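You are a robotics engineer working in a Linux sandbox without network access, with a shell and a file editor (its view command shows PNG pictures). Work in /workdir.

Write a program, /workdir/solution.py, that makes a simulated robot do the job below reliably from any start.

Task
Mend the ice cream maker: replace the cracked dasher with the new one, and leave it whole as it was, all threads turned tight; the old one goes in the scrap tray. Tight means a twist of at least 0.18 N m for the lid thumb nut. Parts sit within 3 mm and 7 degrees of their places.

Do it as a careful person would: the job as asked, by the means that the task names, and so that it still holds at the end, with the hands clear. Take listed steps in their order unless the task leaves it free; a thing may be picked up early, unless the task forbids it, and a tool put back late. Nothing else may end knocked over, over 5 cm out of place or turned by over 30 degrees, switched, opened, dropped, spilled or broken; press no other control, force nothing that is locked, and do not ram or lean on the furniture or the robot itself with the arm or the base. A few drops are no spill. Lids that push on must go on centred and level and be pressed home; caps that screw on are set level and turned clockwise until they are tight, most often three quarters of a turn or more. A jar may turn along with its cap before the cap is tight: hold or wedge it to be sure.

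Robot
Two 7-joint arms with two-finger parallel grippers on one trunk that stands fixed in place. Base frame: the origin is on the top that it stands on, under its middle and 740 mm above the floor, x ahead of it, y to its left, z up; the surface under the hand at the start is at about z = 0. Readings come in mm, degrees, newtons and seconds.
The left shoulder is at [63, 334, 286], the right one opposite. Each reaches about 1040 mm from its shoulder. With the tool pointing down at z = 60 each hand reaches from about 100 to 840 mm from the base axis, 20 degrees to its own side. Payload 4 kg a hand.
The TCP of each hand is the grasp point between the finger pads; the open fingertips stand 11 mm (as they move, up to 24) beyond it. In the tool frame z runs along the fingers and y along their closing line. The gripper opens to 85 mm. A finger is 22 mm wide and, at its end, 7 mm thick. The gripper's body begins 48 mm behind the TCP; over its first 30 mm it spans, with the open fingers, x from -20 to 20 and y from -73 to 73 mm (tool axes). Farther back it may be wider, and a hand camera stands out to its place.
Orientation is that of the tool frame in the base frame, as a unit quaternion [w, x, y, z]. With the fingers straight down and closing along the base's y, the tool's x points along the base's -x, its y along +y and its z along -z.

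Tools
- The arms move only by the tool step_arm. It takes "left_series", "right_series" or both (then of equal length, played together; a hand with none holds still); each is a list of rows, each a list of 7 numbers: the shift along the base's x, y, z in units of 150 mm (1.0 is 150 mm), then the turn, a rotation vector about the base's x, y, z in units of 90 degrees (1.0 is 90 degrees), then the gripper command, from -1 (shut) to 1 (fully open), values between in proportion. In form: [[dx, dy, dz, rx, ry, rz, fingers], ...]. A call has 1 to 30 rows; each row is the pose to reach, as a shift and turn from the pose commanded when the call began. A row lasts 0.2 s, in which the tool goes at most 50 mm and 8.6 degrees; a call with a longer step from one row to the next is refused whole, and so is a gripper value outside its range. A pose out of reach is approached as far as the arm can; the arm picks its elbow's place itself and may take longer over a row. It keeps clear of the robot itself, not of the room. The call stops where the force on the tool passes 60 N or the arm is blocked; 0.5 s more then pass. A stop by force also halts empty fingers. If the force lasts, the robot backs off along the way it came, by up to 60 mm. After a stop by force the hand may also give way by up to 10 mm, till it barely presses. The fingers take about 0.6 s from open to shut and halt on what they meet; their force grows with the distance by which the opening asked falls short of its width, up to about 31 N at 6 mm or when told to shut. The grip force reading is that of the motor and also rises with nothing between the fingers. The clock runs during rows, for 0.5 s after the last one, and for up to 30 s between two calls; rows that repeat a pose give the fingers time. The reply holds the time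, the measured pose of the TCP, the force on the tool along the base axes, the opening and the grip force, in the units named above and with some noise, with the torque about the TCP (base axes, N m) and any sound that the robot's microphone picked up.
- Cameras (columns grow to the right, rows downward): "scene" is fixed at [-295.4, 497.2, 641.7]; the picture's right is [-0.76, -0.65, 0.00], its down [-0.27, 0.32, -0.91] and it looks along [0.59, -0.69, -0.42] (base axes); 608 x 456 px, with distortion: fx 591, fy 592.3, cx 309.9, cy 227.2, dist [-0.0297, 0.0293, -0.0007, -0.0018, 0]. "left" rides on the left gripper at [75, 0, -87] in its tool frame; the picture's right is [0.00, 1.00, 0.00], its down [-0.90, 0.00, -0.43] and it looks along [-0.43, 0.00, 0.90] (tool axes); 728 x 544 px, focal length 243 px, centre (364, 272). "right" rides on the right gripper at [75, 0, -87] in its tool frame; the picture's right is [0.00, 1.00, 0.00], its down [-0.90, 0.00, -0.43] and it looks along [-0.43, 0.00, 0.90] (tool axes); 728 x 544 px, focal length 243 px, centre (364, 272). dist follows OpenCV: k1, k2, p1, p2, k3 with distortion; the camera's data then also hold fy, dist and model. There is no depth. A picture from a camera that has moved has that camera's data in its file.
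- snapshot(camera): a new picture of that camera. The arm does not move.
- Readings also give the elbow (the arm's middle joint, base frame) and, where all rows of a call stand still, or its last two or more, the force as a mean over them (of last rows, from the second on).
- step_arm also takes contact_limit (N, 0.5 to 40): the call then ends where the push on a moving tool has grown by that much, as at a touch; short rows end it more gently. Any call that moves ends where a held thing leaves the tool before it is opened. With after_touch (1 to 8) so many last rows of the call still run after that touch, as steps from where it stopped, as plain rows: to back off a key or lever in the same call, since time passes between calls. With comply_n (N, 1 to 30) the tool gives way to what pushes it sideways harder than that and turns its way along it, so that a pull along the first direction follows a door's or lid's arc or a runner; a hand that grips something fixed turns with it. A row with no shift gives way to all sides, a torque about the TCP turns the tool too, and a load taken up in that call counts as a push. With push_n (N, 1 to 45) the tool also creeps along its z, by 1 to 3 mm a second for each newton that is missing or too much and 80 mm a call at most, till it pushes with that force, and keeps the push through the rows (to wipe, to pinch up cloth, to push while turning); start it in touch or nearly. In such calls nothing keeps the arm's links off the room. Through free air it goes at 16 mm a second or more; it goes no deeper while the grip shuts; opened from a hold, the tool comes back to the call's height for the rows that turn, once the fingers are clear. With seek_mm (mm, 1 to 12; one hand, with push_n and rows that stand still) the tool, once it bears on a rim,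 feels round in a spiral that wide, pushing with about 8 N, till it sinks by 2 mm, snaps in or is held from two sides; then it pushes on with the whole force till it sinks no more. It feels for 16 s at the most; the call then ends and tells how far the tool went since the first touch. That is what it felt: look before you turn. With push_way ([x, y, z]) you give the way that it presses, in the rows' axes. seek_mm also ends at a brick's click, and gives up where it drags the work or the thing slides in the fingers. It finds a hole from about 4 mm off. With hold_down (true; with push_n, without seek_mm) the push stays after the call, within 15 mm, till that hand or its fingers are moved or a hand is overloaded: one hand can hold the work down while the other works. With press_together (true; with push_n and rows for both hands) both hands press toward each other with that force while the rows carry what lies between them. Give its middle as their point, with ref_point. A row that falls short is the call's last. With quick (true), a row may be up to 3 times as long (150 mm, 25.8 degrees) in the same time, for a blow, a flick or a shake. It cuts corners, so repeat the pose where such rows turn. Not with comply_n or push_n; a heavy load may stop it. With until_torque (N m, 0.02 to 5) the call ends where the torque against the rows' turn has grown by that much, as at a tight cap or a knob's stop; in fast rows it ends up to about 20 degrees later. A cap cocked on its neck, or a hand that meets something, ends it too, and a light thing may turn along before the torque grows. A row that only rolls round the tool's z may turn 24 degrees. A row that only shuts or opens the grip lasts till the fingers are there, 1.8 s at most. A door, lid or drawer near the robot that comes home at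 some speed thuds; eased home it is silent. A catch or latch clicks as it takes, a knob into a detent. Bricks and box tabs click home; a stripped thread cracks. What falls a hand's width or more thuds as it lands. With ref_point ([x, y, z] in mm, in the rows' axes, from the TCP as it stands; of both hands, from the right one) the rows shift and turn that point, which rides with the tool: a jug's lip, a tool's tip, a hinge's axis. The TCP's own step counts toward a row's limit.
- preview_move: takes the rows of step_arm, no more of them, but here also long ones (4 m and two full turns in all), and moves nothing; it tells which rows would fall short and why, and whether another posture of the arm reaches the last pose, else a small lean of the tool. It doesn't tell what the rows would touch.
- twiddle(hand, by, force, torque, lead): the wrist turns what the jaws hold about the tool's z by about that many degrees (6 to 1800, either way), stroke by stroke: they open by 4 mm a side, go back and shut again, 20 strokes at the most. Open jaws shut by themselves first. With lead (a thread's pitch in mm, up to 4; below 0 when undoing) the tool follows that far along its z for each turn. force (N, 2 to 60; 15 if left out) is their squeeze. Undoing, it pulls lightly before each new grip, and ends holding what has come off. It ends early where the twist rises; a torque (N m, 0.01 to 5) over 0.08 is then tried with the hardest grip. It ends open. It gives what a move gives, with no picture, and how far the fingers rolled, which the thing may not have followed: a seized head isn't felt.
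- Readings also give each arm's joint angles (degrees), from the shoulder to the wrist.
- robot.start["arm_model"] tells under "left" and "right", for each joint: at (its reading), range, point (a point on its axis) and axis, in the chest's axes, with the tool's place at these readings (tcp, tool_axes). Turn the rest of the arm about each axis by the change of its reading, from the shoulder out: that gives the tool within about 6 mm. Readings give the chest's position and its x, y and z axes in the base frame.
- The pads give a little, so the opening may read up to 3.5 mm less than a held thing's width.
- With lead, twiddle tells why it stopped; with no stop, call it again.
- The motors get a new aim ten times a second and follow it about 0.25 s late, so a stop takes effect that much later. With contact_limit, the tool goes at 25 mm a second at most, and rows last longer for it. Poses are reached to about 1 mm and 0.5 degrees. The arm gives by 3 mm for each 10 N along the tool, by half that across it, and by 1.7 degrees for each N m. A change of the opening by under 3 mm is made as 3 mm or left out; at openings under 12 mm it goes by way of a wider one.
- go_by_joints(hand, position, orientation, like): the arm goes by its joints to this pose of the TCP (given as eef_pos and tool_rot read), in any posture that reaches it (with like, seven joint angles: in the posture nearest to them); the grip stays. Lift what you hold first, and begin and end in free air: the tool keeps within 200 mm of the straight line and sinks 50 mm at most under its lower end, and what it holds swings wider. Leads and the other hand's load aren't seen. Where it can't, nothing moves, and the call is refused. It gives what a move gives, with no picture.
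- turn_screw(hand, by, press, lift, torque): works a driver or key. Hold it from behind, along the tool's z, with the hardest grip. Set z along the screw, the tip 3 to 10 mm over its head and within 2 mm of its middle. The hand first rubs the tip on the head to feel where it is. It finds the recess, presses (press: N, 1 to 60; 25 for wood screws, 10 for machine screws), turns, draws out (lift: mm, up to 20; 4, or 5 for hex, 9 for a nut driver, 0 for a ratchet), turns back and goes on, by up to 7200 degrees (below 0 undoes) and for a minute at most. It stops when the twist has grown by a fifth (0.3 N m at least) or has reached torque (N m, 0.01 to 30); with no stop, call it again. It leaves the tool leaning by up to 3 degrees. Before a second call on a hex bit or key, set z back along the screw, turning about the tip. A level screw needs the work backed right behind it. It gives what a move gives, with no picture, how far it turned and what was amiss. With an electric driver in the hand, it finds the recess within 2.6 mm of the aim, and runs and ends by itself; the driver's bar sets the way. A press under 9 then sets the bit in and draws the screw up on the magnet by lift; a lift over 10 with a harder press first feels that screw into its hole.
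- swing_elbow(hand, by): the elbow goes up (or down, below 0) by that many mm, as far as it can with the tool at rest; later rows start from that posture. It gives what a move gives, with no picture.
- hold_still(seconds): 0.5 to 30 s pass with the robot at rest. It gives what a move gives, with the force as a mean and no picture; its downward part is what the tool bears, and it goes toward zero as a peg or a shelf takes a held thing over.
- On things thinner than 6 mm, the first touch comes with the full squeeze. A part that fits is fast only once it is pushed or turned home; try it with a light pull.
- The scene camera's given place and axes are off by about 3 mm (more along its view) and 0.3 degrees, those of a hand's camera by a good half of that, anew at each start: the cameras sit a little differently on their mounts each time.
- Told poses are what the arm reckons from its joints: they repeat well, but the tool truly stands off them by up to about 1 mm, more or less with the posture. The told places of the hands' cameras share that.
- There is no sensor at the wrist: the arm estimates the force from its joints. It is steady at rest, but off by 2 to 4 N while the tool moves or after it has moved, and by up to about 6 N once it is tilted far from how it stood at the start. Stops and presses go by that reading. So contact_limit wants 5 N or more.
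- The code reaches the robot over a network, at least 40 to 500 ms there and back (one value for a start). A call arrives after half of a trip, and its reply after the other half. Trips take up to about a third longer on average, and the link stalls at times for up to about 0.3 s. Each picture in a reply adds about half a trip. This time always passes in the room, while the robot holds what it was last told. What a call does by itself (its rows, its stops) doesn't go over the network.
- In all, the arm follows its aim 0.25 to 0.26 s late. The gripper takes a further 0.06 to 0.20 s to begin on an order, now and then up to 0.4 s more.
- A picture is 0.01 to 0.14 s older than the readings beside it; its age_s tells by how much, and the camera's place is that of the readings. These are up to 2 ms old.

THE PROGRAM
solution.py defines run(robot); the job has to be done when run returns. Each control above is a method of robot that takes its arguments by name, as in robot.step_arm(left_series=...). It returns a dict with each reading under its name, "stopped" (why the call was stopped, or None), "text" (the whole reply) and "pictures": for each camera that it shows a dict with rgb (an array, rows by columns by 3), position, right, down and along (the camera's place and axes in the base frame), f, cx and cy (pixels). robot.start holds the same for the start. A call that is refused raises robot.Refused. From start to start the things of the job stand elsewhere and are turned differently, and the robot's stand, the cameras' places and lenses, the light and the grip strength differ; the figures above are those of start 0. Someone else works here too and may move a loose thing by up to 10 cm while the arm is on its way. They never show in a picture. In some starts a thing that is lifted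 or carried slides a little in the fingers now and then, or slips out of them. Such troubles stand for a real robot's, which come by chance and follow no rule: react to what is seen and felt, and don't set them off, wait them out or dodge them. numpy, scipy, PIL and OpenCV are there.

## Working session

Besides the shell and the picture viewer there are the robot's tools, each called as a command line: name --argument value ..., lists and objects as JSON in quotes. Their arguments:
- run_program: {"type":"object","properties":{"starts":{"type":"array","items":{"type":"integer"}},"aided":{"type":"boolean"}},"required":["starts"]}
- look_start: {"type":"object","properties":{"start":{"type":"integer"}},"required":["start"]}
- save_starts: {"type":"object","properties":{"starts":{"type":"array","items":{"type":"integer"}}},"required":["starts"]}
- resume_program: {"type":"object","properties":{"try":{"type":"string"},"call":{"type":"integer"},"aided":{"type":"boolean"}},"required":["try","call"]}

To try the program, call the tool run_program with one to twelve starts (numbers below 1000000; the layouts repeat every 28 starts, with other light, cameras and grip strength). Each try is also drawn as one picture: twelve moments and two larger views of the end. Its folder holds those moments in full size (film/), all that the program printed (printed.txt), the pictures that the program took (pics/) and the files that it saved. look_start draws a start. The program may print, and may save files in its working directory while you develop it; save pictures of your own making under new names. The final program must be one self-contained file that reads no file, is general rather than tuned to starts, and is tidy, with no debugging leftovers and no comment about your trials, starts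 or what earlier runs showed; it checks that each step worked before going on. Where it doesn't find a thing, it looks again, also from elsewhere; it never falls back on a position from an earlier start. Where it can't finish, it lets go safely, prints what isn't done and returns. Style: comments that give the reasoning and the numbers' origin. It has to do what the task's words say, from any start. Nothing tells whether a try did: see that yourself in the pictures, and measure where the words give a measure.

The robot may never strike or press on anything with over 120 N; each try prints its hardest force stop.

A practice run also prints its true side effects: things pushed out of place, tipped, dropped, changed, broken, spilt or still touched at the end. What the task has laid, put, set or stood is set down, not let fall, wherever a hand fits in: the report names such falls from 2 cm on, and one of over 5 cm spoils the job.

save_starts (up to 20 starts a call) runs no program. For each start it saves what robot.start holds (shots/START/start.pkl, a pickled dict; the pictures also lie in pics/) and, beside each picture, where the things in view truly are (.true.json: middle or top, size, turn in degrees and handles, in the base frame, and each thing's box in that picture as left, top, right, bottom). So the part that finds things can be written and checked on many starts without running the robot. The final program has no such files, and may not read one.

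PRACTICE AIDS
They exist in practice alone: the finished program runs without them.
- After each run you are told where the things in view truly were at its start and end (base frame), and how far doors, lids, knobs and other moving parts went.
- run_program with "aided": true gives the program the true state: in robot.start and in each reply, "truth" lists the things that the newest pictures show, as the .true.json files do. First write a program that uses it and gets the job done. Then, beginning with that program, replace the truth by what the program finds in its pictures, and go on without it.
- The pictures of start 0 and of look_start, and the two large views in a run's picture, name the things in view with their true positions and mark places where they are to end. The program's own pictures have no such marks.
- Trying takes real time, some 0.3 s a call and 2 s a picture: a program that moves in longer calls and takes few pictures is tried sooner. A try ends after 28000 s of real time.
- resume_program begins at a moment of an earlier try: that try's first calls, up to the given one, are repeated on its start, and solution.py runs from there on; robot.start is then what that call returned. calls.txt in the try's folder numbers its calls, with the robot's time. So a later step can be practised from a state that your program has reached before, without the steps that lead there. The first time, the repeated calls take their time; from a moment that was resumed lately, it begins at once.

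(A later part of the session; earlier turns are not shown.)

run_program --starts '[224,225,226,227,228,229,230,231,232,233,234,235]'

```text
start 224: the program ran to its end; ended at 938 s after 472 calls; force stops 0; side effects: none; picture: runs/061_start224/film.png
truly, at the start (base frame, mm): ice cream tub middle [248.0, -164.0, 68.0], turned -35.0 degrees; new dasher middle [214.0, -418.0, 82.0], turned -71.0 degrees; ice cream lid middle [248.0, -164.0, 134.0], turned -35.0 degrees; ice cream crank middle [267.0, -177.0, 176.0], turned -35.0 degrees; lid thumb nut middle [176.0, -114.0, 132.0], turned -35.0 degrees; lid thumb nut middle [321.0, -214.0, 132.0], turned -35.0 degrees; cracked dasher middle [248.0, -164.0, 94.0], turned -35.0 degrees; scrap top [379.0, 134.0, 4.0], turned -61.0 degrees; ice cream leaflet middle [588.0, -223.0, 133.0], turned -96.0 degrees; dasher holder middle [214.0, -418.0, 11.0], turned -71.0 degrees; scrap tray middle [379.0, 134.0, 15.0], turned -61.0 degrees
truly, at the end (base frame, mm): ice cream tub middle [248.0, -164.0, 68.0], turned -35.0 degrees; new dasher middle [249.0, -165.0, 94.0], turned -35.0 degrees; ice cream lid middle [249.0, -164.0, 134.0], turned -35.0 degrees; ice cream crank middle [268.0, -178.0, 176.0], turned -35.0 degrees; lid thumb nut middle [176.0, -114.0, 131.0], turned -73.0 degrees; lid thumb nut middle [320.0, -215.0, 131.0], turned -58.0 degrees; cracked dasher middle [381.0, 133.0, 9.0], turned 28.0 degrees; scrap top [379.0, 134.0, 4.0], turned -61.0 degrees; dasher holder middle [214.0, -418.0, 11.0], turned -71.0 degrees; ice cream leaflet middle [588.0, -223.0, 133.0], turned -96.0 degrees; scrap tray middle [379.0, 134.0, 15.0], turned -61.0 degrees
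Trying to put on the crank: the crank slipped out of the fingers.
Trying to put on the crank: the crank is not where it was.

start 225: the program ran to its end; ended at 830 s after 421 calls; force stops 0; side effects: none; picture: runs/061_start225/film.png
truly, at the start (base frame, mm): ice cream tub middle [292.0, -105.0, 68.0], turned -21.0 degrees; new dasher middle [306.0, -304.0, 82.0], turned -76.0 degrees; ice cream lid middle [292.0, -105.0, 134.0], turned -21.0 degrees; ice cream crank middle [313.0, -113.0, 176.0], turned -21.0 degrees; lid thumb nut middle [210.0, -73.0, 132.0], turned -21.0 degrees; lid thumb nut middle [374.0, -136.0, 132.0], turned -21.0 degrees; cracked dasher middle [292.0, -105.0, 94.0], turned -21.0 degrees; scrap top [550.0, 187.0, 4.0], turned -52.0 degrees; ice cream leaflet middle [572.0, -176.0, 133.0], turned -99.0 degrees; dasher holder middle [306.0, -304.0, 11.0], turned -76.0 degrees; scrap tray middle [550.0, 187.0, 15.0], turned -52.0 degrees
truly, at the end (base frame, mm): ice cream tub middle [292.0, -105.0, 68.0], turned -21.0 degrees; new dasher middle [292.0, -106.0, 94.0], turned -21.0 degrees; ice cream lid middle [293.0, -106.0, 134.0], turned -21.0 degrees; ice cream crank middle [314.0, -115.0, 176.0], turned -21.0 degrees; lid thumb nut middle [210.0, -73.0, 131.0], turned -68.0 degrees; lid thumb nut middle [374.0, -137.0, 131.0], turned -71.0 degrees; cracked dasher middle [549.0, 188.0, 9.0], turned -142.0 degrees; scrap top [550.0, 187.0, 4.0], turned -52.0 degrees; dasher holder middle [306.0, -304.0, 11.0], turned -76.0 degrees; ice cream leaflet middle [572.0, -176.0, 133.0], turned -99.0 degrees

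start 226: the program ran to its end; ended at 793 s after 416 calls; force stops 0; side effects: none; picture: runs/061_start226/film.png
truly, at the start (base frame, mm): ice cream tub middle [221.0, -120.0, 68.0], turned -142.0 degrees; new dasher middle [245.0, -358.0, 82.0], turned -86.0 degrees; ice cream lid middle [221.0, -120.0, 134.0], turned -142.0 degrees; ice cream crank middle [203.0, -133.0, 176.0], turned -142.0 degrees; lid thumb nut middle [291.0, -66.0, 132.0], turned -142.0 degrees; lid thumb nut middle [152.0, -173.0, 132.0], turned -142.0 degrees; cracked dasher middle [221.0, -120.0, 94.0], turned -142.0 degrees; scrap top [337.0, 133.0, 4.0], turned -113.0 degrees; ice cream leaflet middle [579.0, -226.0, 133.0], turned -80.0 degrees; scrap tray middle [337.0, 133.0, 15.0], turned -113.0 degrees; dasher holder middle [245.0, -358.0, 11.0], turned -86.0 degrees
truly, at the end (base frame, mm): ice cream tub middle [221.0, -120.0, 68.0], turned -142.0 degrees; new dasher middle [221.0, -120.0, 94.0], turned 38.0 degrees; ice cream lid middle [222.0, -120.0, 134.0], turned -142.0 degrees; ice cream crank middle [203.0, -134.0, 176.0], turned -142.0 degrees; lid thumb nut middle [291.0, -66.0, 131.0], turned -164.0 degrees; lid thumb nut middle [152.0, -173.0, 131.0], turned -106.0 degrees; cracked dasher middle [336.0, 135.0, 9.0], turned 157.0 degrees; dasher holder middle [245.0, -358.0, 11.0], turned -86.0 degrees; scrap tray middle [337.0, 133.0, 15.0], turned -113.0 degrees; ice cream leaflet middle [579.0, -226.0, 133.0], turned -80.0 degrees
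Trying to put on the crank: the crank is not where it was.

start 227: the program ran to its end; ended at 771 s after 405 calls; force stops 0; side effects: none; picture: runs/061_start227/film.png
truly, at the start (base frame, mm): ice cream tub middle [330.0, -184.0, 68.0], turned -105.0 degrees; new dasher middle [193.0, -469.0, 82.0], turned -104.0 degrees; ice cream lid middle [330.0, -184.0, 134.0], turned -105.0 degrees; ice cream crank middle [324.0, -206.0, 176.0], turned -105.0 degrees; lid thumb nut middle [353.0, -99.0, 132.0], turned -105.0 degrees; lid thumb nut middle [307.0, -269.0, 132.0], turned -105.0 degrees; cracked dasher middle [330.0, -184.0, 94.0], turned -105.0 degrees; scrap top [319.0, 99.0, 4.0], turned -99.0 degrees; ice cream leaflet middle [623.0, -120.0, 133.0], turned -92.0 degrees; scrap tray middle [319.0, 99.0, 15.0], turned -99.0 degrees; dasher holder middle [193.0, -469.0, 11.0], turned -104.0 degrees
truly, at the end (base frame, mm): ice cream tub middle [329.0, -184.0, 68.0], turned -106.0 degrees; new dasher middle [329.0, -184.0, 94.0], turned -105.0 degrees; ice cream lid middle [329.0, -183.0, 134.0], turned -106.0 degrees; ice cream crank middle [324.0, -205.0, 176.0], turned -105.0 degrees; lid thumb nut middle [353.0, -99.0, 131.0], turned -175.0 degrees; lid thumb nut middle [306.0, -268.0, 131.0], turned -166.0 degrees; cracked dasher middle [320.0, 98.0, 9.0], turned -9.0 degrees; scrap top [319.0, 99.0, 4.0], turned -99.0 degrees; ice cream leaflet middle [623.0, -120.0, 133.0], turned -92.0 degrees; scrap tray middle [319.0, 99.0, 15.0], turned -99.0 degrees; dasher holder middle [193.0, -469.0, 11.0], turned -104.0 degrees

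start 228: the program ran to its end; ended at 800 s after 398 calls; force stops 0; side effects: none; picture: runs/061_start228/film.png
truly, at the start (base frame, mm): ice cream tub middle [231.0, -245.0, 68.0], turned -90.0 degrees; new dasher middle [362.0, -325.0, 82.0], turned -87.0 degrees; ice cream lid middle [231.0, -245.0, 134.0], turned -90.0 degrees; ice cream crank middle [231.0, -268.0, 176.0], turned -90.0 degrees; lid thumb nut middle [232.0, -157.0, 132.0], turned -90.0 degrees; lid thumb nut middle [231.0, -333.0, 132.0], turned -90.0 degrees; cracked dasher middle [231.0, -245.0, 94.0], turned -90.0 degrees; scrap top [253.0, 105.0, 4.0], turned -94.0 degrees; ice cream leaflet middle [599.0, -292.0, 133.0], turned -92.0 degrees
truly, at the end (base frame, mm): ice cream tub middle [231.0, -245.0, 68.0], turned -91.0 degrees; new dasher middle [231.0, -245.0, 94.0], turned -90.0 degrees; ice cream lid middle [231.0, -244.0, 134.0], turned -90.0 degrees; ice cream crank middle [232.0, -268.0, 176.0], turned -90.0 degrees; lid thumb nut middle [232.0, -157.0, 131.0], turned -154.0 degrees; lid thumb nut middle [231.0, -333.0, 131.0], turned -155.0 degrees; cracked dasher middle [253.0, 105.0, 9.0], turned -4.0 degrees; scrap top [253.0, 105.0, 4.0], turned -94.0 degrees; dasher holder middle [361.0, -325.0, 11.0], turned -87.0 degrees; ice cream leaflet middle [599.0, -292.0, 133.0], turned -92.0 degrees; scrap tray middle [253.0, 105.0, 15.0], turned -94.0 degrees
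Trying to put on the lid: the lid is not where it was.

start 229: the program ran to its end; ended at 825 s after 414 calls; force stops 0; side effects: none; picture: runs/061_start229/film.png
truly, at the start (base frame, mm): ice cream tub middle [294.0, -157.0, 68.0], turned -109.0 degrees; new dasher middle [337.0, -387.0, 82.0], turned -129.0 degrees; ice cream lid middle [294.0, -157.0, 134.0], turned -109.0 degrees; ice cream crank middle [287.0, -179.0, 176.0], turned -109.0 degrees; lid thumb nut middle [323.0, -74.0, 132.0], turned -109.0 degrees; lid thumb nut middle [266.0, -241.0, 132.0], turned -109.0 degrees; cracked dasher middle [294.0, -157.0, 94.0], turned -109.0 degrees; scrap top [277.0, 136.0, 4.0], turned -56.0 degrees; dasher holder middle [337.0, -387.0, 11.0], turned -129.0 degrees; ice cream leaflet middle [588.0, -165.0, 133.0], turned -103.0 degrees; scrap tray middle [277.0, 136.0, 15.0], turned -56.0 degrees
truly, at the end (base frame, mm): ice cream tub middle [295.0, -158.0, 68.0], turned -109.0 degrees; new dasher middle [295.0, -157.0, 94.0], turned -109.0 degrees; ice cream lid middle [295.0, -158.0, 134.0], turned -109.0 degrees; ice cream crank middle [288.0, -179.0, 176.0], turned -109.0 degrees; lid thumb nut middle [324.0, -74.0, 131.0], turned -162.0 degrees; lid thumb nut middle [266.0, -241.0, 131.0], turned -123.0 degrees; cracked dasher middle [277.0, 135.0, 9.0], turned 33.0 degrees; scrap top [277.0, 136.0, 4.0], turned -56.0 degrees; ice cream leaflet middle [588.0, -165.0, 133.0], turned -103.0 degrees; dasher holder middle [337.0, -387.0, 11.0], turned -129.0 degrees; scrap tray middle [277.0, 136.0, 15.0], turned -56.0 degrees

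start 230: the program ran to its end; ended at 737 s after 400 calls; force stops 0; side effects: none; picture: runs/061_start230/film.png
truly, at the start (base frame, mm): ice cream tub middle [263.0, -194.0, 68.0], turned -127.0 degrees; new dasher middle [242.0, -398.0, 82.0], turned -115.0 degrees; ice cream lid middle [263.0, -194.0, 134.0], turned -127.0 degrees; ice cream crank middle [249.0, -212.0, 176.0], turned -127.0 degrees; lid thumb nut middle [315.0, -123.0, 132.0], turned -127.0 degrees; lid thumb nut middle [210.0, -264.0, 132.0], turned -127.0 degrees; cracked dasher middle [263.0, -194.0, 94.0], turned -127.0 degrees; scrap top [291.0, 178.0, 4.0], turned -65.0 degrees; ice cream leaflet middle [538.0, -245.0, 133.0], turned -101.0 degrees; dasher holder middle [242.0, -398.0, 11.0], turned -115.0 degrees; scrap tray middle [291.0, 178.0, 15.0], turned -65.0 degrees
truly, at the end (base frame, mm): ice cream tub middle [262.0, -194.0, 68.0], turned -127.0 degrees; new dasher middle [262.0, -194.0, 94.0], turned -128.0 degrees; ice cream lid middle [261.0, -194.0, 134.0], turned -127.0 degrees; ice cream crank middle [247.0, -213.0, 176.0], turned -127.0 degrees; lid thumb nut middle [315.0, -124.0, 131.0], turned 168.0 degrees; lid thumb nut middle [209.0, -264.0, 131.0], turned 137.0 degrees; cracked dasher middle [293.0, 176.0, 9.0], turned -155.0 degrees; scrap top [291.0, 178.0, 4.0], turned -65.0 degrees; dasher holder middle [242.0, -398.0, 11.0], turned -115.0 degrees; ice cream leaflet middle [538.0, -245.0, 133.0], turned -101.0 degrees

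start 231: the program ran to its end; ended at 731 s after 388 calls; force stops 0; side effects: none; picture: runs/061_start231/film.png
truly, at the start (base frame, mm): ice cream tub middle [409.0, 186.0, 68.0], turned -174.0 degrees; new dasher middle [278.0, 35.0, 82.0], turned -177.0 degrees; ice cream lid middle [409.0, 186.0, 134.0], turned -174.0 degrees; ice cream crank middle [386.0, 184.0, 176.0], turned -174.0 degrees; lid thumb nut middle [497.0, 195.0, 132.0], turned -174.0 degrees; lid thumb nut middle [321.0, 177.0, 132.0], turned -174.0 degrees; cracked dasher middle [409.0, 186.0, 94.0], turned -174.0 degrees; scrap top [531.0, -22.0, 4.0], turned -162.0 degrees; dasher holder middle [278.0, 35.0, 11.0], turned -177.0 degrees; ice cream leaflet middle [550.0, -277.0, 133.0], turned 171.0 degrees; scrap tray middle [531.0, -22.0, 15.0], turned -162.0 degrees
truly, at the end (base frame, mm): ice cream tub middle [409.0, 186.0, 68.0], turned -174.0 degrees; new dasher middle [408.0, 186.0, 94.0], turned -174.0 degrees; ice cream lid middle [408.0, 186.0, 134.0], turned -174.0 degrees; ice cream crank middle [386.0, 183.0, 176.0], turned -174.0 degrees; lid thumb nut middle [496.0, 195.0, 131.0], turned 163.0 degrees; lid thumb nut middle [321.0, 177.0, 131.0], turned 95.0 degrees; cracked dasher middle [530.0, -23.0, 9.0], turned -73.0 degrees; scrap top [531.0, -22.0, 4.0], turned -162.0 degrees; dasher holder middle [278.0, 35.0, 11.0], turned -177.0 degrees; scrap tray middle [531.0, -22.0, 15.0], turned -162.0 degrees; ice cream leaflet middle [550.0, -277.0, 133.0], turned 171.0 degrees

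start 232: the program ran to its end; ended at 895 s after 390 calls; force stops 0; side effects: none; picture: runs/061_start232/film.png
truly, at the start (base frame, mm): ice cream tub middle [405.0, -223.0, 68.0], turned -92.0 degrees; new dasher middle [302.0, -470.0, 82.0], turned -62.0 degrees; ice cream lid middle [405.0, -223.0, 134.0], turned -92.0 degrees; ice cream crank middle [405.0, -246.0, 176.0], turned -92.0 degrees; lid thumb nut middle [408.0, -135.0, 132.0], turned -92.0 degrees; lid thumb nut middle [402.0, -311.0, 132.0], turned -92.0 degrees; cracked dasher middle [405.0, -223.0, 94.0], turned -92.0 degrees; scrap top [344.0, 12.0, 4.0], turned -92.0 degrees; ice cream leaflet middle [629.0, -208.0, 133.0], turned -86.0 degrees; dasher holder middle [302.0, -470.0, 11.0], turned -62.0 degrees; scrap tray middle [344.0, 12.0, 15.0], turned -92.0 degrees
truly, at the end (base frame, mm): ice cream tub middle [405.0, -223.0, 68.0], turned -92.0 degrees; new dasher middle [405.0, -223.0, 94.0], turned -92.0 degrees; ice cream lid middle [405.0, -223.0, 134.0], turned -92.0 degrees; ice cream crank middle [404.0, -245.0, 176.0], turned -92.0 degrees; lid thumb nut middle [409.0, -135.0, 131.0], turned -157.0 degrees; lid thumb nut middle [401.0, -311.0, 131.0], turned -26.0 degrees; cracked dasher middle [344.0, 14.0, 9.0], turned -3.0 degrees; scrap top [344.0, 12.0, 4.0], turned -92.0 degrees; ice cream leaflet middle [629.0, -208.0, 133.0], turned -86.0 degrees; scrap tray middle [344.0, 12.0, 15.0], turned -92.0 degrees; dasher holder middle [301.0, -470.0, 11.0], turned -62.0 degrees

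start 233: the program ran to its end; ended at 936 s after 432 calls; force stops 0; side effects: none; picture: runs/061_start233/film.png
truly, at the start (base frame, mm): ice cream tub middle [308.0, -78.0, 68.0], turned -113.0 degrees; new dasher middle [196.0, -417.0, 82.0], turned -110.0 degrees; ice cream lid middle [308.0, -78.0, 134.0], turned -113.0 degrees; ice cream crank middle [299.0, -99.0, 176.0], turned -113.0 degrees; lid thumb nut middle [342.0, 3.0, 132.0], turned -113.0 degrees; lid thumb nut middle [274.0, -160.0, 132.0], turned -113.0 degrees; cracked dasher middle [308.0, -78.0, 94.0], turned -113.0 degrees; scrap top [404.0, 193.0, 4.0], turned -107.0 degrees; scrap tray middle [404.0, 193.0, 15.0], turned -107.0 degrees; ice cream leaflet middle [576.0, -170.0, 133.0], turned -102.0 degrees
truly, at the end (base frame, mm): ice cream tub middle [308.0, -78.0, 68.0], turned -114.0 degrees; new dasher middle [308.0, -77.0, 94.0], turned -114.0 degrees; ice cream lid middle [308.0, -77.0, 134.0], turned -114.0 degrees; ice cream crank middle [299.0, -98.0, 176.0], turned -114.0 degrees; lid thumb nut middle [344.0, 3.0, 131.0], turned -177.0 degrees; lid thumb nut middle [272.0, -158.0, 131.0], turned -155.0 degrees; cracked dasher middle [403.0, 195.0, 9.0], turned -17.0 degrees; scrap top [404.0, 193.0, 4.0], turned -107.0 degrees; ice cream leaflet middle [576.0, -170.0, 133.0], turned -102.0 degrees; scrap tray middle [404.0, 193.0, 15.0], turned -107.0 degrees; dasher holder middle [196.0, -417.0, 11.0], turned -110.0 degrees

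start 234: the program ran to its end; ended at 807 s after 391 calls; force stops 0; side effects: none; picture: runs/061_start234/film.png
truly, at the start (base frame, mm): ice cream tub middle [439.0, -169.0, 68.0], turned -98.0 degrees; new dasher middle [451.0, -498.0, 82.0], turned -74.0 degrees; ice cream lid middle [439.0, -169.0, 134.0], turned -98.0 degrees; ice cream crank middle [436.0, -191.0, 176.0], turned -98.0 degrees; lid thumb nut middle [451.0, -81.0, 132.0], turned -98.0 degrees; lid thumb nut middle [427.0, -256.0, 132.0], turned -98.0 degrees; cracked dasher middle [439.0, -169.0, 94.0], turned -98.0 degrees; scrap top [245.0, 71.0, 4.0], turned -66.0 degrees; ice cream leaflet middle [629.0, 43.0, 133.0], turned -44.0 degrees; dasher holder middle [451.0, -498.0, 11.0], turned -74.0 degrees; scrap tray middle [245.0, 71.0, 15.0], turned -66.0 degrees
truly, at the end (base frame, mm): ice cream tub middle [439.0, -168.0, 68.0], turned -98.0 degrees; new dasher middle [440.0, -168.0, 94.0], turned -98.0 degrees; ice cream lid middle [440.0, -168.0, 134.0], turned -97.0 degrees; ice cream crank middle [438.0, -191.0, 176.0], turned -98.0 degrees; lid thumb nut middle [450.0, -81.0, 131.0], turned -114.0 degrees; lid thumb nut middle [427.0, -256.0, 131.0], turned -115.0 degrees; cracked dasher middle [246.0, 69.0, 9.0], turned -157.0 degrees; scrap top [245.0, 71.0, 4.0], turned -66.0 degrees; ice cream leaflet middle [629.0, 43.0, 133.0], turned -44.0 degrees; scrap tray middle [245.0, 71.0, 15.0], turned -66.0 degrees; dasher holder middle [450.0, -497.0, 11.0], turned -74.0 degrees

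start 235: the program ran to its end; ended at 750 s after 394 calls; force stops 0; side effects: none; picture: runs/061_start235/film.png
truly, at the start (base frame, mm): ice cream tub middle [369.0, -402.0, 68.0], turned -73.0 degrees; new dasher middle [106.0, -487.0, 82.0], turned -106.0 degrees; ice cream lid middle [369.0, -402.0, 134.0], turned -73.0 degrees; ice cream crank middle [376.0, -423.0, 176.0], turned -73.0 degrees; lid thumb nut middle [344.0, -317.0, 132.0], turned -73.0 degrees; lid thumb nut middle [395.0, -486.0, 132.0], turned -73.0 degrees; cracked dasher middle [369.0, -402.0, 94.0], turned -73.0 degrees; scrap top [337.0, -142.0, 4.0], turned 98.0 degrees; ice cream leaflet middle [631.0, -186.0, 133.0], turned -92.0 degrees; scrap tray middle [337.0, -142.0, 15.0], turned 98.0 degrees
truly, at the end (base frame, mm): ice cream tub middle [370.0, -402.0, 68.0], turned -74.0 degrees; new dasher middle [370.0, -401.0, 94.0], turned -73.0 degrees; ice cream lid middle [370.0, -402.0, 134.0], turned -74.0 degrees; ice cream crank middle [377.0, -423.0, 176.0], turned -73.0 degrees; lid thumb nut middle [345.0, -317.0, 131.0], turned -143.0 degrees; lid thumb nut middle [394.0, -486.0, 131.0], turned -98.0 degrees; cracked dasher middle [322.0, -148.0, 9.0], turned -142.0 degrees; scrap top [333.0, -143.0, 4.0], turned 99.0 degrees; scrap tray middle [333.0, -143.0, 15.0], turned 99.0 degrees; dasher holder middle [106.0, -487.0, 11.0], turned -106.0 degrees; ice cream leaflet middle [631.0, -186.0, 133.0], turned -92.0 degrees
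```

```bash
cd /workdir && cat dev/nuts.py; for r in 049_start114 047_start92; do grep -h "TWIST\|==== screw" runs/$r/log.txt | awk '/====/{printf "\n%s: ", $4} /TWIST/{printf "%s:%s ", $3,$5}'; echo; python3 - $r <<'EOF'
import pickle,sys
L=pickle.load(open('runs/%s/looks.pkl'%sys.argv[1],'rb'))
for l in L:
    if 'screw' in l['step'] or 'put on the crank' in l['step']:
        T=l['truth'] or []; tub=[t for t in T if t['name'].endswith('tub')]
        if tub: print(l['step'][10:16],l['where'][:22],[(t['centre'][2],round((t['yaw']-tub[0]['yaw']+180)%360-180)) for t in T if t['name'].endswith('nut')])
EOF
done
```

```text
import sys,pickle,glob,re,numpy as np
for d in sorted(sum([glob.glob('/workdir/runs/'+p) for p in sys.argv[1:]],[])):
    L=pickle.load(open(d+'/looks.pkl','rb')); log=open(d+'/log.txt').read().split('\n'); o=[]
    for nm in('first','second'):
        B=[l for l in L if nm in l['step'] and 'screw' in l['step'] and 'insert' in l['where']]
        if not B or not B[-1]['truth']: continue
        p=B[-1]['arms'][B[-1]['camera']][0][:2,3]
        def get(l):
            c=[t for t in l['truth'] if t['name']=='lid thumb nut' and np.linalg.norm(np.array(t['centre'][:2])-p)<25]; tub=[t for t in l['truth'] if t['name']=='ice cream tub']
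            return (c[0]['yaw']-tub[0]['yaw']) if c and tub else None
        f=[x for x in map(get,L[::-1]) if x is not None][0]
        o.append((get(B[-1])-f+180)%360-180+1080)
    print(d[14:].ljust(12),o)

first: 1060:0.24 1067:0.00 1074:0.00 1081:0.00 1088:0.00 1095:0.07 1102:0.34 1109:0.41 1116:0.34 1123:0.28 1130:0.64 1137:0.33 1144:0.00 1151:0.00 1158:0.34 1165:0.69 
second: 1060:0.00 1067:0.00 1074:-0.06 1081:0.00 1088:0.00 1095:0.30 1102:0.30 1109:0.09 1116:0.15 1123:0.67 1130:0.00 1137:0.62 1144:0.00 1151:0.21 1158:0.49 1165:0.30 1172:0.30 1179:0.00 1186:0.24 1193:0.00 1200:0.00 1207:0.10 1214:0.00 1221:-0.00 1228:-0.05 1235:0.07 1242:0.08 1249:0.45 
first  look<inspect<approach [(11.0, 23), (11.0, 32)]
first  look<bring<insert [(11.0, 23), (186.0, 70)]
first  look<tighten<screw_on [(11.0, 23), (132.0, 54)]
first  look<tighten<screw_on [(11.0, 23), (131.0, 49)]
first  look<tighten<screw_on [(11.0, 23), (131.0, 43)]
first  look<tighten<screw_on [(11.0, 23), (131.0, 38)]
first  look<tighten<screw_on [(11.0, 23), (131.0, 33)]
first  look<tighten<screw_on [(11.0, 23), (131.0, 31)]
first  look<tighten<screw_on [(11.0, 23), (131.0, 31)]
second look<inspect<approach [(11.0, 23), (131.0, 30)]
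second look<bring<insert [(186.0, 11), (131.0, 30)]
second look<tighten<screw_on [(132.0, -5), (131.0, 30)]
second look<tighten<screw_on [(132.0, -10), (131.0, 30)]
second look<tighten<screw_on [(132.0, -15), (131.0, 30)]
second look<tighten<screw_on [(131.0, -26), (131.0, 30)]
second look<tighten<screw_on [(131.0, -26), (131.0, 31)]
second look<tighten<screw_on [(131.0, -27), (131.0, 31)]
second look<tighten<screw_on [(131.0, -28), (131.0, 30)]
 crank look<inspect<approach [(131.0, -31), (131.0, 30)]
 crank look<bring<insert [(131.0, -31), (131.0, 30)]
 crank look<inspect<fit [(131.0, -31), (131.0, 30)]

first: 1060:-0.34 1067:0.00 1074:0.00 1081:0.00 1088:0.10 1095:0.00 1102:0.30 1109:0.34 1116:0.39 1123:0.39 1130:0.21 1137:0.15 1144:0.36 1151:0.34 1158:0.34 1165:0.10 1172:0.38 
second: 1060:0.06 1067:0.00 1074:0.00 1081:0.21 1088:-0.00 1095:0.34 1102:0.34 1109:0.34 1116:0.34 1123:0.34 1130:0.41 1137:0.41 1144:0.49 
first  look<inspect<approach [(11.0, -27), (11.0, 20)]
first  look<bring<insert [(11.0, -27), (187.0, 113)]
first  look<tighten<screw_on [(11.0, -26), (131.0, 91)]
first  look<tighten<screw_on [(11.0, -26), (131.0, 85)]
first  look<tighten<screw_on [(11.0, -26), (131.0, 79)]
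first  look<tighten<screw_on [(11.0, -26), (131.0, 76)]
first  look<tighten<screw_on [(11.0, -26), (131.0, 75)]
first  look<tighten<screw_on [(11.0, -26), (131.0, 75)]
first  look<tighten<screw_on [(11.0, -26), (131.0, 75)]
second look<inspect<approach [(11.0, -26), (131.0, 74)]
second look<bring<insert [(186.0, -27), (131.0, 74)]
second look<tighten<screw_on [(132.0, -43), (131.0, 74)]
second look<tighten<screw_on [(132.0, -49), (131.0, 74)]
second look<tighten<screw_on [(132.0, -54), (131.0, 74)]
second look<tighten<screw_on [(132.0, -54), (131.0, 74)]
second look<tighten<screw_on [(132.0, -54), (131.0, 74)]
second look<tighten<screw_on [(131.0, -55), (131.0, 74)]
second look<tighten<screw_on [(131.0, -60), (131.0, 74)]
 crank look<inspect<approach [(131.0, -65), (131.0, 74)]
 crank look<bring<insert [(131.0, -65), (131.0, 74)]
 crank look<inspect<fit [(131.0, -65), (131.0, 74)]
```

run_program --starts '[236,237,238,239,240,241,242,243,244,245,246,247]'

```text
start 236: the program ran to its end; ended at 812 s after 419 calls; force stops 0; side effects: none; picture: runs/062_start236/film.png
truly, at the start (base frame, mm): ice cream tub middle [283.0, -307.0, 68.0], turned -159.0 degrees; new dasher middle [144.0, -518.0, 82.0], turned -88.0 degrees; ice cream lid middle [283.0, -307.0, 134.0], turned -159.0 degrees; ice cream crank middle [262.0, -315.0, 176.0], turned -159.0 degrees; lid thumb nut middle [365.0, -275.0, 132.0], turned -159.0 degrees; lid thumb nut middle [201.0, -338.0, 132.0], turned -159.0 degrees; cracked dasher middle [283.0, -307.0, 94.0], turned -159.0 degrees; scrap top [278.0, -69.0, 4.0], turned -97.0 degrees; ice cream leaflet middle [588.0, -205.0, 133.0], turned -82.0 degrees; scrap tray middle [278.0, -69.0, 15.0], turned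 -97.0 degrees; dasher holder middle [144.0, -518.0, 11.0], turned -88.0 degrees
truly, at the end (base frame, mm): ice cream tub middle [283.0, -307.0, 68.0], turned -159.0 degrees; new dasher middle [283.0, -306.0, 94.0], turned -159.0 degrees; ice cream lid middle [283.0, -306.0, 134.0], turned -159.0 degrees; ice cream crank middle [263.0, -314.0, 176.0], turned -159.0 degrees; lid thumb nut middle [365.0, -276.0, 131.0], turned 136.0 degrees; lid thumb nut middle [201.0, -338.0, 131.0], turned -106.0 degrees; cracked dasher middle [295.0, -66.0, 9.0], turned -37.0 degrees; scrap top [280.0, -70.0, 4.0], turned -97.0 degrees; scrap tray middle [280.0, -70.0, 15.0], turned -97.0 degrees; dasher holder middle [144.0, -518.0, 11.0], turned -88.0 degrees; ice cream leaflet middle [588.0, -205.0, 133.0], turned -82.0 degrees
Trying to screw the first thumb nut tight: the fingers closed to 0 mm instead of on the first thumb nut.

start 237: the program ran to its end; ended at 710 s after 371 calls; force stops 0; side effects: none; picture: runs/062_start237/film.png
truly, at the start (base frame, mm): ice cream tub middle [223.0, -149.0, 68.0], turned -76.0 degrees; new dasher middle [236.0, -366.0, 82.0], turned -55.0 degrees; ice cream lid middle [223.0, -149.0, 134.0], turned -76.0 degrees; ice cream crank middle [229.0, -171.0, 176.0], turned -76.0 degrees; lid thumb nut middle [203.0, -64.0, 132.0], turned -76.0 degrees; lid thumb nut middle [244.0, -235.0, 132.0], turned -76.0 degrees; cracked dasher middle [223.0, -149.0, 94.0], turned -76.0 degrees; scrap top [325.0, 120.0, 4.0], turned -118.0 degrees; ice cream leaflet middle [628.0, -168.0, 133.0], turned -94.0 degrees; scrap tray middle [325.0, 120.0, 15.0], turned -118.0 degrees; dasher holder middle [236.0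, -366.0, 11.0], turned -55.0 degrees
truly, at the end (base frame, mm): ice cream tub middle [223.0, -149.0, 68.0], turned -77.0 degrees; new dasher middle [223.0, -149.0, 94.0], turned -78.0 degrees; ice cream lid middle [223.0, -150.0, 134.0], turned -77.0 degrees; ice cream crank middle [228.0, -171.0, 176.0], turned -78.0 degrees; lid thumb nut middle [204.0, -64.0, 131.0], turned -122.0 degrees; lid thumb nut middle [243.0, -235.0, 131.0], turned -139.0 degrees; cracked dasher middle [325.0, 120.0, 9.0], turned -27.0 degrees; dasher holder middle [236.0, -366.0, 11.0], turned -55.0 degrees; scrap tray middle [325.0, 120.0, 15.0], turned -118.0 degrees; ice cream leaflet middle [628.0, -168.0, 133.0], turned -94.0 degrees

start 238: the program ran to its end; ended at 796 s after 401 calls; force stops 0; side effects: none; picture: runs/062_start238/film.png
truly, at the start (base frame, mm): ice cream tub middle [365.0, -149.0, 68.0], turned -164.0 degrees; new dasher middle [335.0, -422.0, 82.0], turned -110.0 degrees; ice cream lid middle [365.0, -149.0, 134.0], turned -164.0 degrees; ice cream crank middle [343.0, -155.0, 176.0], turned -164.0 degrees; lid thumb nut middle [450.0, -125.0, 132.0], turned -164.0 degrees; lid thumb nut middle [281.0, -173.0, 132.0], turned -164.0 degrees; cracked dasher middle [365.0, -149.0, 94.0], turned -164.0 degrees; scrap top [410.0, 152.0, 4.0], turned -127.0 degrees; ice cream leaflet middle [617.0, -198.0, 133.0], turned -91.0 degrees; dasher holder middle [335.0, -422.0, 11.0], turned -110.0 degrees; scrap tray middle [410.0, 152.0, 15.0], turned -127.0 degrees
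truly, at the end (base frame, mm): ice cream tub middle [365.0, -149.0, 68.0], turned -164.0 degrees; new dasher middle [366.0, -149.0, 94.0], turned 15.0 degrees; ice cream lid middle [366.0, -149.0, 134.0], turned -164.0 degrees; ice cream crank middle [344.0, -155.0, 176.0], turned -164.0 degrees; lid thumb nut middle [450.0, -125.0, 131.0], turned 124.0 degrees; lid thumb nut middle [281.0, -173.0, 131.0], turned 125.0 degrees; cracked dasher middle [410.0, 150.0, 9.0], turned 143.0 degrees; scrap top [410.0, 152.0, 4.0], turned -127.0 degrees; ice cream leaflet middle [617.0, -198.0, 133.0], turned -91.0 degrees; dasher holder middle [335.0, -422.0, 11.0], turned -110.0 degrees; scrap tray middle [410.0, 152.0, 15.0], turned -127.0 degrees

start 239: the program ran to its end; ended at 768 s after 414 calls; force stops 0; side effects: none; picture: runs/062_start239/film.png
truly, at the start (base frame, mm): ice cream tub middle [246.0, -167.0, 68.0], turned -152.0 degrees; new dasher middle [390.0, -413.0, 82.0], turned -62.0 degrees; ice cream lid middle [246.0, -167.0, 134.0], turned -152.0 degrees; ice cream crank middle [226.0, -177.0, 176.0], turned -152.0 degrees; lid thumb nut middle [323.0, -125.0, 132.0], turned -152.0 degrees; lid thumb nut middle [168.0, -208.0, 132.0], turned -152.0 degrees; cracked dasher middle [246.0, -167.0, 94.0], turned -152.0 degrees; scrap top [521.0, 189.0, 4.0], turned -78.0 degrees; dasher holder middle [390.0, -413.0, 11.0], turned -62.0 degrees; ice cream leaflet middle [633.0, -215.0, 133.0], turned -77.0 degrees; scrap tray middle [521.0, 189.0, 15.0], turned -78.0 degrees
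truly, at the end (base frame, mm): ice cream tub middle [246.0, -168.0, 68.0], turned -152.0 degrees; new dasher middle [246.0, -167.0, 94.0], turned 29.0 degrees; ice cream lid middle [246.0, -167.0, 134.0], turned -152.0 degrees; ice cream crank middle [227.0, -177.0, 176.0], turned -152.0 degrees; lid thumb nut middle [324.0, -127.0, 131.0], turned -151.0 degrees; lid thumb nut middle [168.0, -208.0, 131.0], turned -118.0 degrees; cracked dasher middle [520.0, 190.0, 9.0], turned -168.0 degrees; scrap top [521.0, 189.0, 4.0], turned -78.0 degrees; dasher holder middle [389.0, -413.0, 11.0], turned -62.0 degrees; ice cream leaflet middle [633.0, -215.0, 133.0], turned -77.0 degrees
Trying to screw the first thumb nut tight: the first thumb nut has moved.

start 240: the program ran to its end; ended at 742 s after 387 calls; force stops 0; side effects: none; picture: runs/062_start240/film.png
truly, at the start (base frame, mm): ice cream tub middle [240.0, -137.0, 68.0], turned -80.0 degrees; new dasher middle [241.0, -328.0, 82.0], turned -107.0 degrees; ice cream lid middle [240.0, -137.0, 134.0], turned -80.0 degrees; ice cream crank middle [244.0, -159.0, 176.0], turned -80.0 degrees; lid thumb nut middle [225.0, -50.0, 132.0], turned -80.0 degrees; lid thumb nut middle [255.0, -223.0, 132.0], turned -80.0 degrees; cracked dasher middle [240.0, -137.0, 94.0], turned -80.0 degrees; scrap top [465.0, 196.0, 4.0], turned -107.0 degrees; scrap tray middle [465.0, 196.0, 15.0], turned -107.0 degrees; ice cream leaflet middle [531.0, -175.0, 133.0], turned -72.0 degrees; dasher holder middle [241.0, -328.0, 11.0], turned -107.0 degrees
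truly, at the end (base frame, mm): ice cream tub middle [240.0, -136.0, 68.0], turned -80.0 degrees; new dasher middle [240.0, -136.0, 94.0], turned -80.0 degrees; ice cream lid middle [240.0, -137.0, 134.0], turned -80.0 degrees; ice cream crank middle [244.0, -159.0, 176.0], turned -80.0 degrees; lid thumb nut middle [225.0, -50.0, 131.0], turned -133.0 degrees; lid thumb nut middle [255.0, -223.0, 131.0], turned -94.0 degrees; cracked dasher middle [464.0, 196.0, 9.0], turned 163.0 degrees; scrap top [465.0, 196.0, 4.0], turned -107.0 degrees; dasher holder middle [241.0, -328.0, 11.0], turned -107.0 degrees; ice cream leaflet middle [531.0, -175.0, 133.0], turned -72.0 degrees

start 241: the program ran to its end; ended at 953 s after 474 calls; force stops 0; side effects: none; picture: runs/062_start241/film.png
truly, at the start (base frame, mm): ice cream tub middle [312.0, -168.0, 68.0], turned -112.0 degrees; new dasher middle [399.0, -411.0, 82.0], turned -88.0 degrees; ice cream lid middle [312.0, -168.0, 134.0], turned -112.0 degrees; ice cream crank middle [304.0, -189.0, 176.0], turned -112.0 degrees; lid thumb nut middle [345.0, -86.0, 132.0], turned -112.0 degrees; lid thumb nut middle [280.0, -249.0, 132.0], turned -112.0 degrees; cracked dasher middle [312.0, -168.0, 94.0], turned -112.0 degrees; scrap top [495.0, 131.0, 4.0], turned -87.0 degrees; scrap tray middle [495.0, 131.0, 15.0], turned -87.0 degrees; ice cream leaflet middle [590.0, -267.0, 133.0], turned -80.0 degrees; dasher holder middle [399.0, -411.0, 11.0], turned -88.0 degrees
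truly, at the end (base frame, mm): ice cream tub middle [312.0, -167.0, 68.0], turned -112.0 degrees; new dasher middle [312.0, -166.0, 94.0], turned -112.0 degrees; ice cream lid middle [313.0, -166.0, 134.0], turned -112.0 degrees; ice cream crank middle [304.0, -187.0, 176.0], turned -112.0 degrees; lid thumb nut middle [345.0, -85.0, 131.0], turned -167.0 degrees; lid thumb nut middle [280.0, -249.0, 131.0], turned -147.0 degrees; cracked dasher middle [494.0, 133.0, 9.0], turned 2.0 degrees; scrap top [495.0, 131.0, 4.0], turned -87.0 degrees; ice cream leaflet middle [590.0, -267.0, 133.0], turned -80.0 degrees; dasher holder middle [399.0, -411.0, 11.0], turned -88.0 degrees; scrap tray middle [495.0, 131.0, 15.0], turned -87.0 degrees
Trying to put on the lid: the fingers closed to 0 mm instead of on the lid.
Trying to put on the crank: the crank slipped out of the fingers.

start 242: the program ran to its end; ended at 955 s after 460 calls; force stops 0; side effects: none; picture: runs/062_start242/film.png
truly, at the start (base frame, mm): ice cream tub middle [286.0, -247.0, 68.0], turned -136.0 degrees; new dasher middle [370.0, -525.0, 82.0], turned -67.0 degrees; ice cream lid middle [286.0, -247.0, 134.0], turned -136.0 degrees; ice cream crank middle [270.0, -263.0, 176.0], turned -136.0 degrees; lid thumb nut middle [350.0, -186.0, 132.0], turned -136.0 degrees; lid thumb nut middle [223.0, -308.0, 132.0], turned -136.0 degrees; cracked dasher middle [286.0, -247.0, 94.0], turned -136.0 degrees; scrap top [357.0, 132.0, 4.0], turned -59.0 degrees; dasher holder middle [370.0, -525.0, 11.0], turned -67.0 degrees; scrap tray middle [357.0, 132.0, 15.0], turned -59.0 degrees; ice cream leaflet middle [607.0, -275.0, 133.0], turned -109.0 degrees
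truly, at the end (base frame, mm): ice cream tub middle [287.0, -247.0, 68.0], turned -136.0 degrees; new dasher middle [287.0, -247.0, 94.0], turned -136.0 degrees; ice cream lid middle [287.0, -247.0, 134.0], turned -136.0 degrees; ice cream crank middle [271.0, -263.0, 176.0], turned -136.0 degrees; lid thumb nut middle [350.0, -186.0, 131.0], turned 169.0 degrees; lid thumb nut middle [223.0, -308.0, 131.0], turned -86.0 degrees; cracked dasher middle [355.0, 132.0, 9.0], turned 31.0 degrees; scrap top [357.0, 132.0, 4.0], turned -59.0 degrees; ice cream leaflet middle [607.0, -275.0, 133.0], turned -109.0 degrees; dasher holder middle [370.0, -525.0, 11.0], turned -67.0 degrees
Trying to screw the first thumb nut tight: the fingers closed to 0 mm instead of on the first thumb nut.

start 243: the program ran to its end; ended at 909 s after 457 calls; force stops 0; side effects: none; picture: runs/062_start243/film.png
truly, at the start (base frame, mm): ice cream tub middle [317.0, -168.0, 68.0], turned -61.0 degrees; new dasher middle [285.0, -412.0, 82.0], turned -65.0 degrees; ice cream lid middle [317.0, -168.0, 134.0], turned -61.0 degrees; ice cream crank middle [328.0, -187.0, 176.0], turned -61.0 degrees; lid thumb nut middle [274.0, -91.0, 132.0], turned -61.0 degrees; lid thumb nut middle [360.0, -244.0, 132.0], turned -61.0 degrees; cracked dasher middle [317.0, -168.0, 94.0], turned -61.0 degrees; scrap top [313.0, 196.0, 4.0], turned -112.0 degrees; ice cream leaflet middle [646.0, -158.0, 133.0], turned -84.0 degrees; scrap tray middle [313.0, 196.0, 15.0], turned -112.0 degrees; dasher holder middle [285.0, -412.0, 11.0], turned -65.0 degrees
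truly, at the end (base frame, mm): ice cream tub middle [317.0, -168.0, 68.0], turned -61.0 degrees; new dasher middle [317.0, -168.0, 94.0], turned -61.0 degrees; ice cream lid middle [317.0, -168.0, 134.0], turned -61.0 degrees; ice cream crank middle [328.0, -188.0, 176.0], turned -61.0 degrees; lid thumb nut middle [274.0, -91.0, 131.0], turned -116.0 degrees; lid thumb nut middle [359.0, -245.0, 131.0], turned -89.0 degrees; cracked dasher middle [312.0, 194.0, 9.0], turned -22.0 degrees; scrap top [313.0, 196.0, 4.0], turned -112.0 degrees; dasher holder middle [285.0, -412.0, 11.0], turned -65.0 degrees; ice cream leaflet middle [646.0, -158.0, 133.0], turned -84.0 degrees; scrap tray middle [313.0, 196.0, 15.0], turned -112.0 degrees
Trying to put in the new dasher: the new dasher is not where it was.
Trying to put in the new dasher: the new dasher is not where it was.
Trying to put on the lid: the fingers closed to 0 mm instead of on the lid.

start 244: the program ran to its end; ended at 758 s after 411 calls; force stops 0; side effects: none; picture: runs/062_start244/film.png
truly, at the start (base frame, mm): ice cream tub middle [522.0, 12.0, 68.0], turned 146.0 degrees; new dasher middle [268.0, 167.0, 82.0], turned 154.0 degrees; ice cream lid middle [522.0, 12.0, 134.0], turned 146.0 degrees; ice cream crank middle [503.0, 25.0, 176.0], turned 146.0 degrees; lid thumb nut middle [594.0, -38.0, 132.0], turned 146.0 degrees; lid thumb nut middle [449.0, 61.0, 132.0], turned 146.0 degrees; cracked dasher middle [522.0, 12.0, 94.0], turned 146.0 degrees; scrap top [854.0, 38.0, 4.0], turned -172.0 degrees; ice cream leaflet middle [469.0, -239.0, 133.0], turned 178.0 degrees; dasher holder middle [268.0, 167.0, 11.0], turned 154.0 degrees
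truly, at the end (base frame, mm): ice cream tub middle [522.0, 11.0, 68.0], turned 145.0 degrees; new dasher middle [522.0, 11.0, 94.0], turned 145.0 degrees; ice cream lid middle [522.0, 10.0, 134.0], turned 145.0 degrees; ice cream crank middle [504.0, 23.0, 176.0], turned 145.0 degrees; lid thumb nut middle [594.0, -39.0, 131.0], turned 93.0 degrees; lid thumb nut middle [450.0, 62.0, 131.0], turned 83.0 degrees; cracked dasher middle [855.0, 37.0, 9.0], turned 97.0 degrees; scrap top [854.0, 38.0, 4.0], turned -172.0 degrees; ice cream leaflet middle [469.0, -239.0, 133.0], turned 178.0 degrees; dasher holder middle [268.0, 167.0, 11.0], turned 154.0 degrees; scrap tray middle [854.0, 38.0, 15.0], turned -172.0 degrees

start 245: the program ran to its end; ended at 792 s after 387 calls; force stops 0; side effects: none; picture: runs/062_start245/film.png
truly, at the start (base frame, mm): ice cream tub middle [529.0, 44.0, 68.0], turned 138.0 degrees; new dasher middle [256.0, 145.0, 82.0], turned -178.0 degrees; ice cream lid middle [529.0, 44.0, 134.0], turned 138.0 degrees; ice cream crank middle [512.0, 59.0, 176.0], turned 138.0 degrees; lid thumb nut middle [594.0, -15.0, 132.0], turned 138.0 degrees; lid thumb nut middle [463.0, 103.0, 132.0], turned 138.0 degrees; cracked dasher middle [529.0, 44.0, 94.0], turned 138.0 degrees; scrap top [827.0, -2.0, 4.0], turned 176.0 degrees; ice cream leaflet middle [489.0, -263.0, 133.0], turned -175.0 degrees; dasher holder middle [256.0, 145.0, 11.0], turned -178.0 degrees
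truly, at the end (base frame, mm): ice cream tub middle [528.0, 44.0, 68.0], turned 138.0 degrees; new dasher middle [528.0, 43.0, 94.0], turned -42.0 degrees; ice cream lid middle [528.0, 44.0, 134.0], turned 138.0 degrees; ice cream crank middle [512.0, 58.0, 176.0], turned 138.0 degrees; lid thumb nut middle [593.0, -15.0, 131.0], turned 75.0 degrees; lid thumb nut middle [463.0, 103.0, 131.0], turned 92.0 degrees; cracked dasher middle [827.0, -1.0, 9.0], turned -94.0 degrees; scrap top [827.0, -2.0, 4.0], turned 176.0 degrees; ice cream leaflet middle [489.0, -263.0, 133.0], turned -175.0 degrees; dasher holder middle [255.0, 145.0, 11.0], turned -178.0 degrees; scrap tray middle [827.0, -2.0, 15.0], turned 176.0 degrees

start 246: the program ran to its end; ended at 900 s after 435 calls; force stops 0; side effects: none; picture: runs/062_start246/film.png
truly, at the start (base frame, mm): ice cream tub middle [193.0, -121.0, 68.0], turned -126.0 degrees; new dasher middle [205.0, -397.0, 82.0], turned -125.0 degrees; ice cream lid middle [193.0, -121.0, 134.0], turned -126.0 degrees; ice cream crank middle [180.0, -139.0, 176.0], turned -126.0 degrees; lid thumb nut middle [245.0, -50.0, 132.0], turned -126.0 degrees; lid thumb nut middle [141.0, -191.0, 132.0], turned -126.0 degrees; cracked dasher middle [193.0, -121.0, 94.0], turned -126.0 degrees; scrap top [338.0, 141.0, 4.0], turned -100.0 degrees; ice cream leaflet middle [476.0, -254.0, 133.0], turned -92.0 degrees; scrap tray middle [338.0, 141.0, 15.0], turned -100.0 degrees; dasher holder middle [205.0, -397.0, 11.0], turned -125.0 degrees
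truly, at the end (base frame, mm): ice cream tub middle [193.0, -121.0, 68.0], turned -128.0 degrees; new dasher middle [193.0, -121.0, 94.0], turned 53.0 degrees; ice cream lid middle [193.0, -121.0, 134.0], turned -128.0 degrees; ice cream crank middle [180.0, -139.0, 176.0], turned -127.0 degrees; lid thumb nut middle [247.0, -51.0, 131.0], turned 168.0 degrees; lid thumb nut middle [139.0, -191.0, 131.0], turned -104.0 degrees; cracked dasher middle [338.0, 141.0, 9.0], turned -9.0 degrees; scrap top [338.0, 141.0, 4.0], turned -100.0 degrees; ice cream leaflet middle [476.0, -254.0, 133.0], turned -92.0 degrees; dasher holder middle [205.0, -397.0, 11.0], turned -125.0 degrees; scrap tray middle [338.0, 141.0, 15.0], turned -100.0 degrees

start 247: the program ran to its end; ended at 752 s after 409 calls; force stops 0; side effects: none; picture: runs/062_start247/film.png
truly, at the start (base frame, mm): ice cream tub middle [212.0, -60.0, 68.0], turned -140.0 degrees; new dasher middle [313.0, -368.0, 82.0], turned -93.0 degrees; ice cream lid middle [212.0, -60.0, 134.0], turned -140.0 degrees; ice cream crank middle [195.0, -74.0, 176.0], turned -140.0 degrees; lid thumb nut middle [279.0, -3.0, 132.0], turned -140.0 degrees; lid thumb nut middle [145.0, -116.0, 132.0], turned -140.0 degrees; cracked dasher middle [212.0, -60.0, 94.0], turned -140.0 degrees; scrap top [445.0, 254.0, 4.0], turned -82.0 degrees; scrap tray middle [445.0, 254.0, 15.0], turned -82.0 degrees; ice cream leaflet middle [511.0, -179.0, 133.0], turned -96.0 degrees
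truly, at the end (base frame, mm): ice cream tub middle [212.0, -60.0, 68.0], turned -140.0 degrees; new dasher middle [212.0, -60.0, 94.0], turned 40.0 degrees; ice cream lid middle [212.0, -60.0, 134.0], turned -140.0 degrees; ice cream crank middle [195.0, -74.0, 176.0], turned -140.0 degrees; lid thumb nut middle [279.0, -3.0, 131.0], turned -164.0 degrees; lid thumb nut middle [145.0, -116.0, 131.0], turned 158.0 degrees; cracked dasher middle [445.0, 254.0, 9.0], turned 8.0 degrees; scrap top [445.0, 254.0, 4.0], turned -82.0 degrees; ice cream leaflet middle [511.0, -179.0, 133.0], turned -96.0 degrees; dasher holder middle [313.0, -368.0, 11.0], turned -93.0 degrees; scrap tray middle [445.0, 254.0, 15.0], turned -82.0 degrees
```

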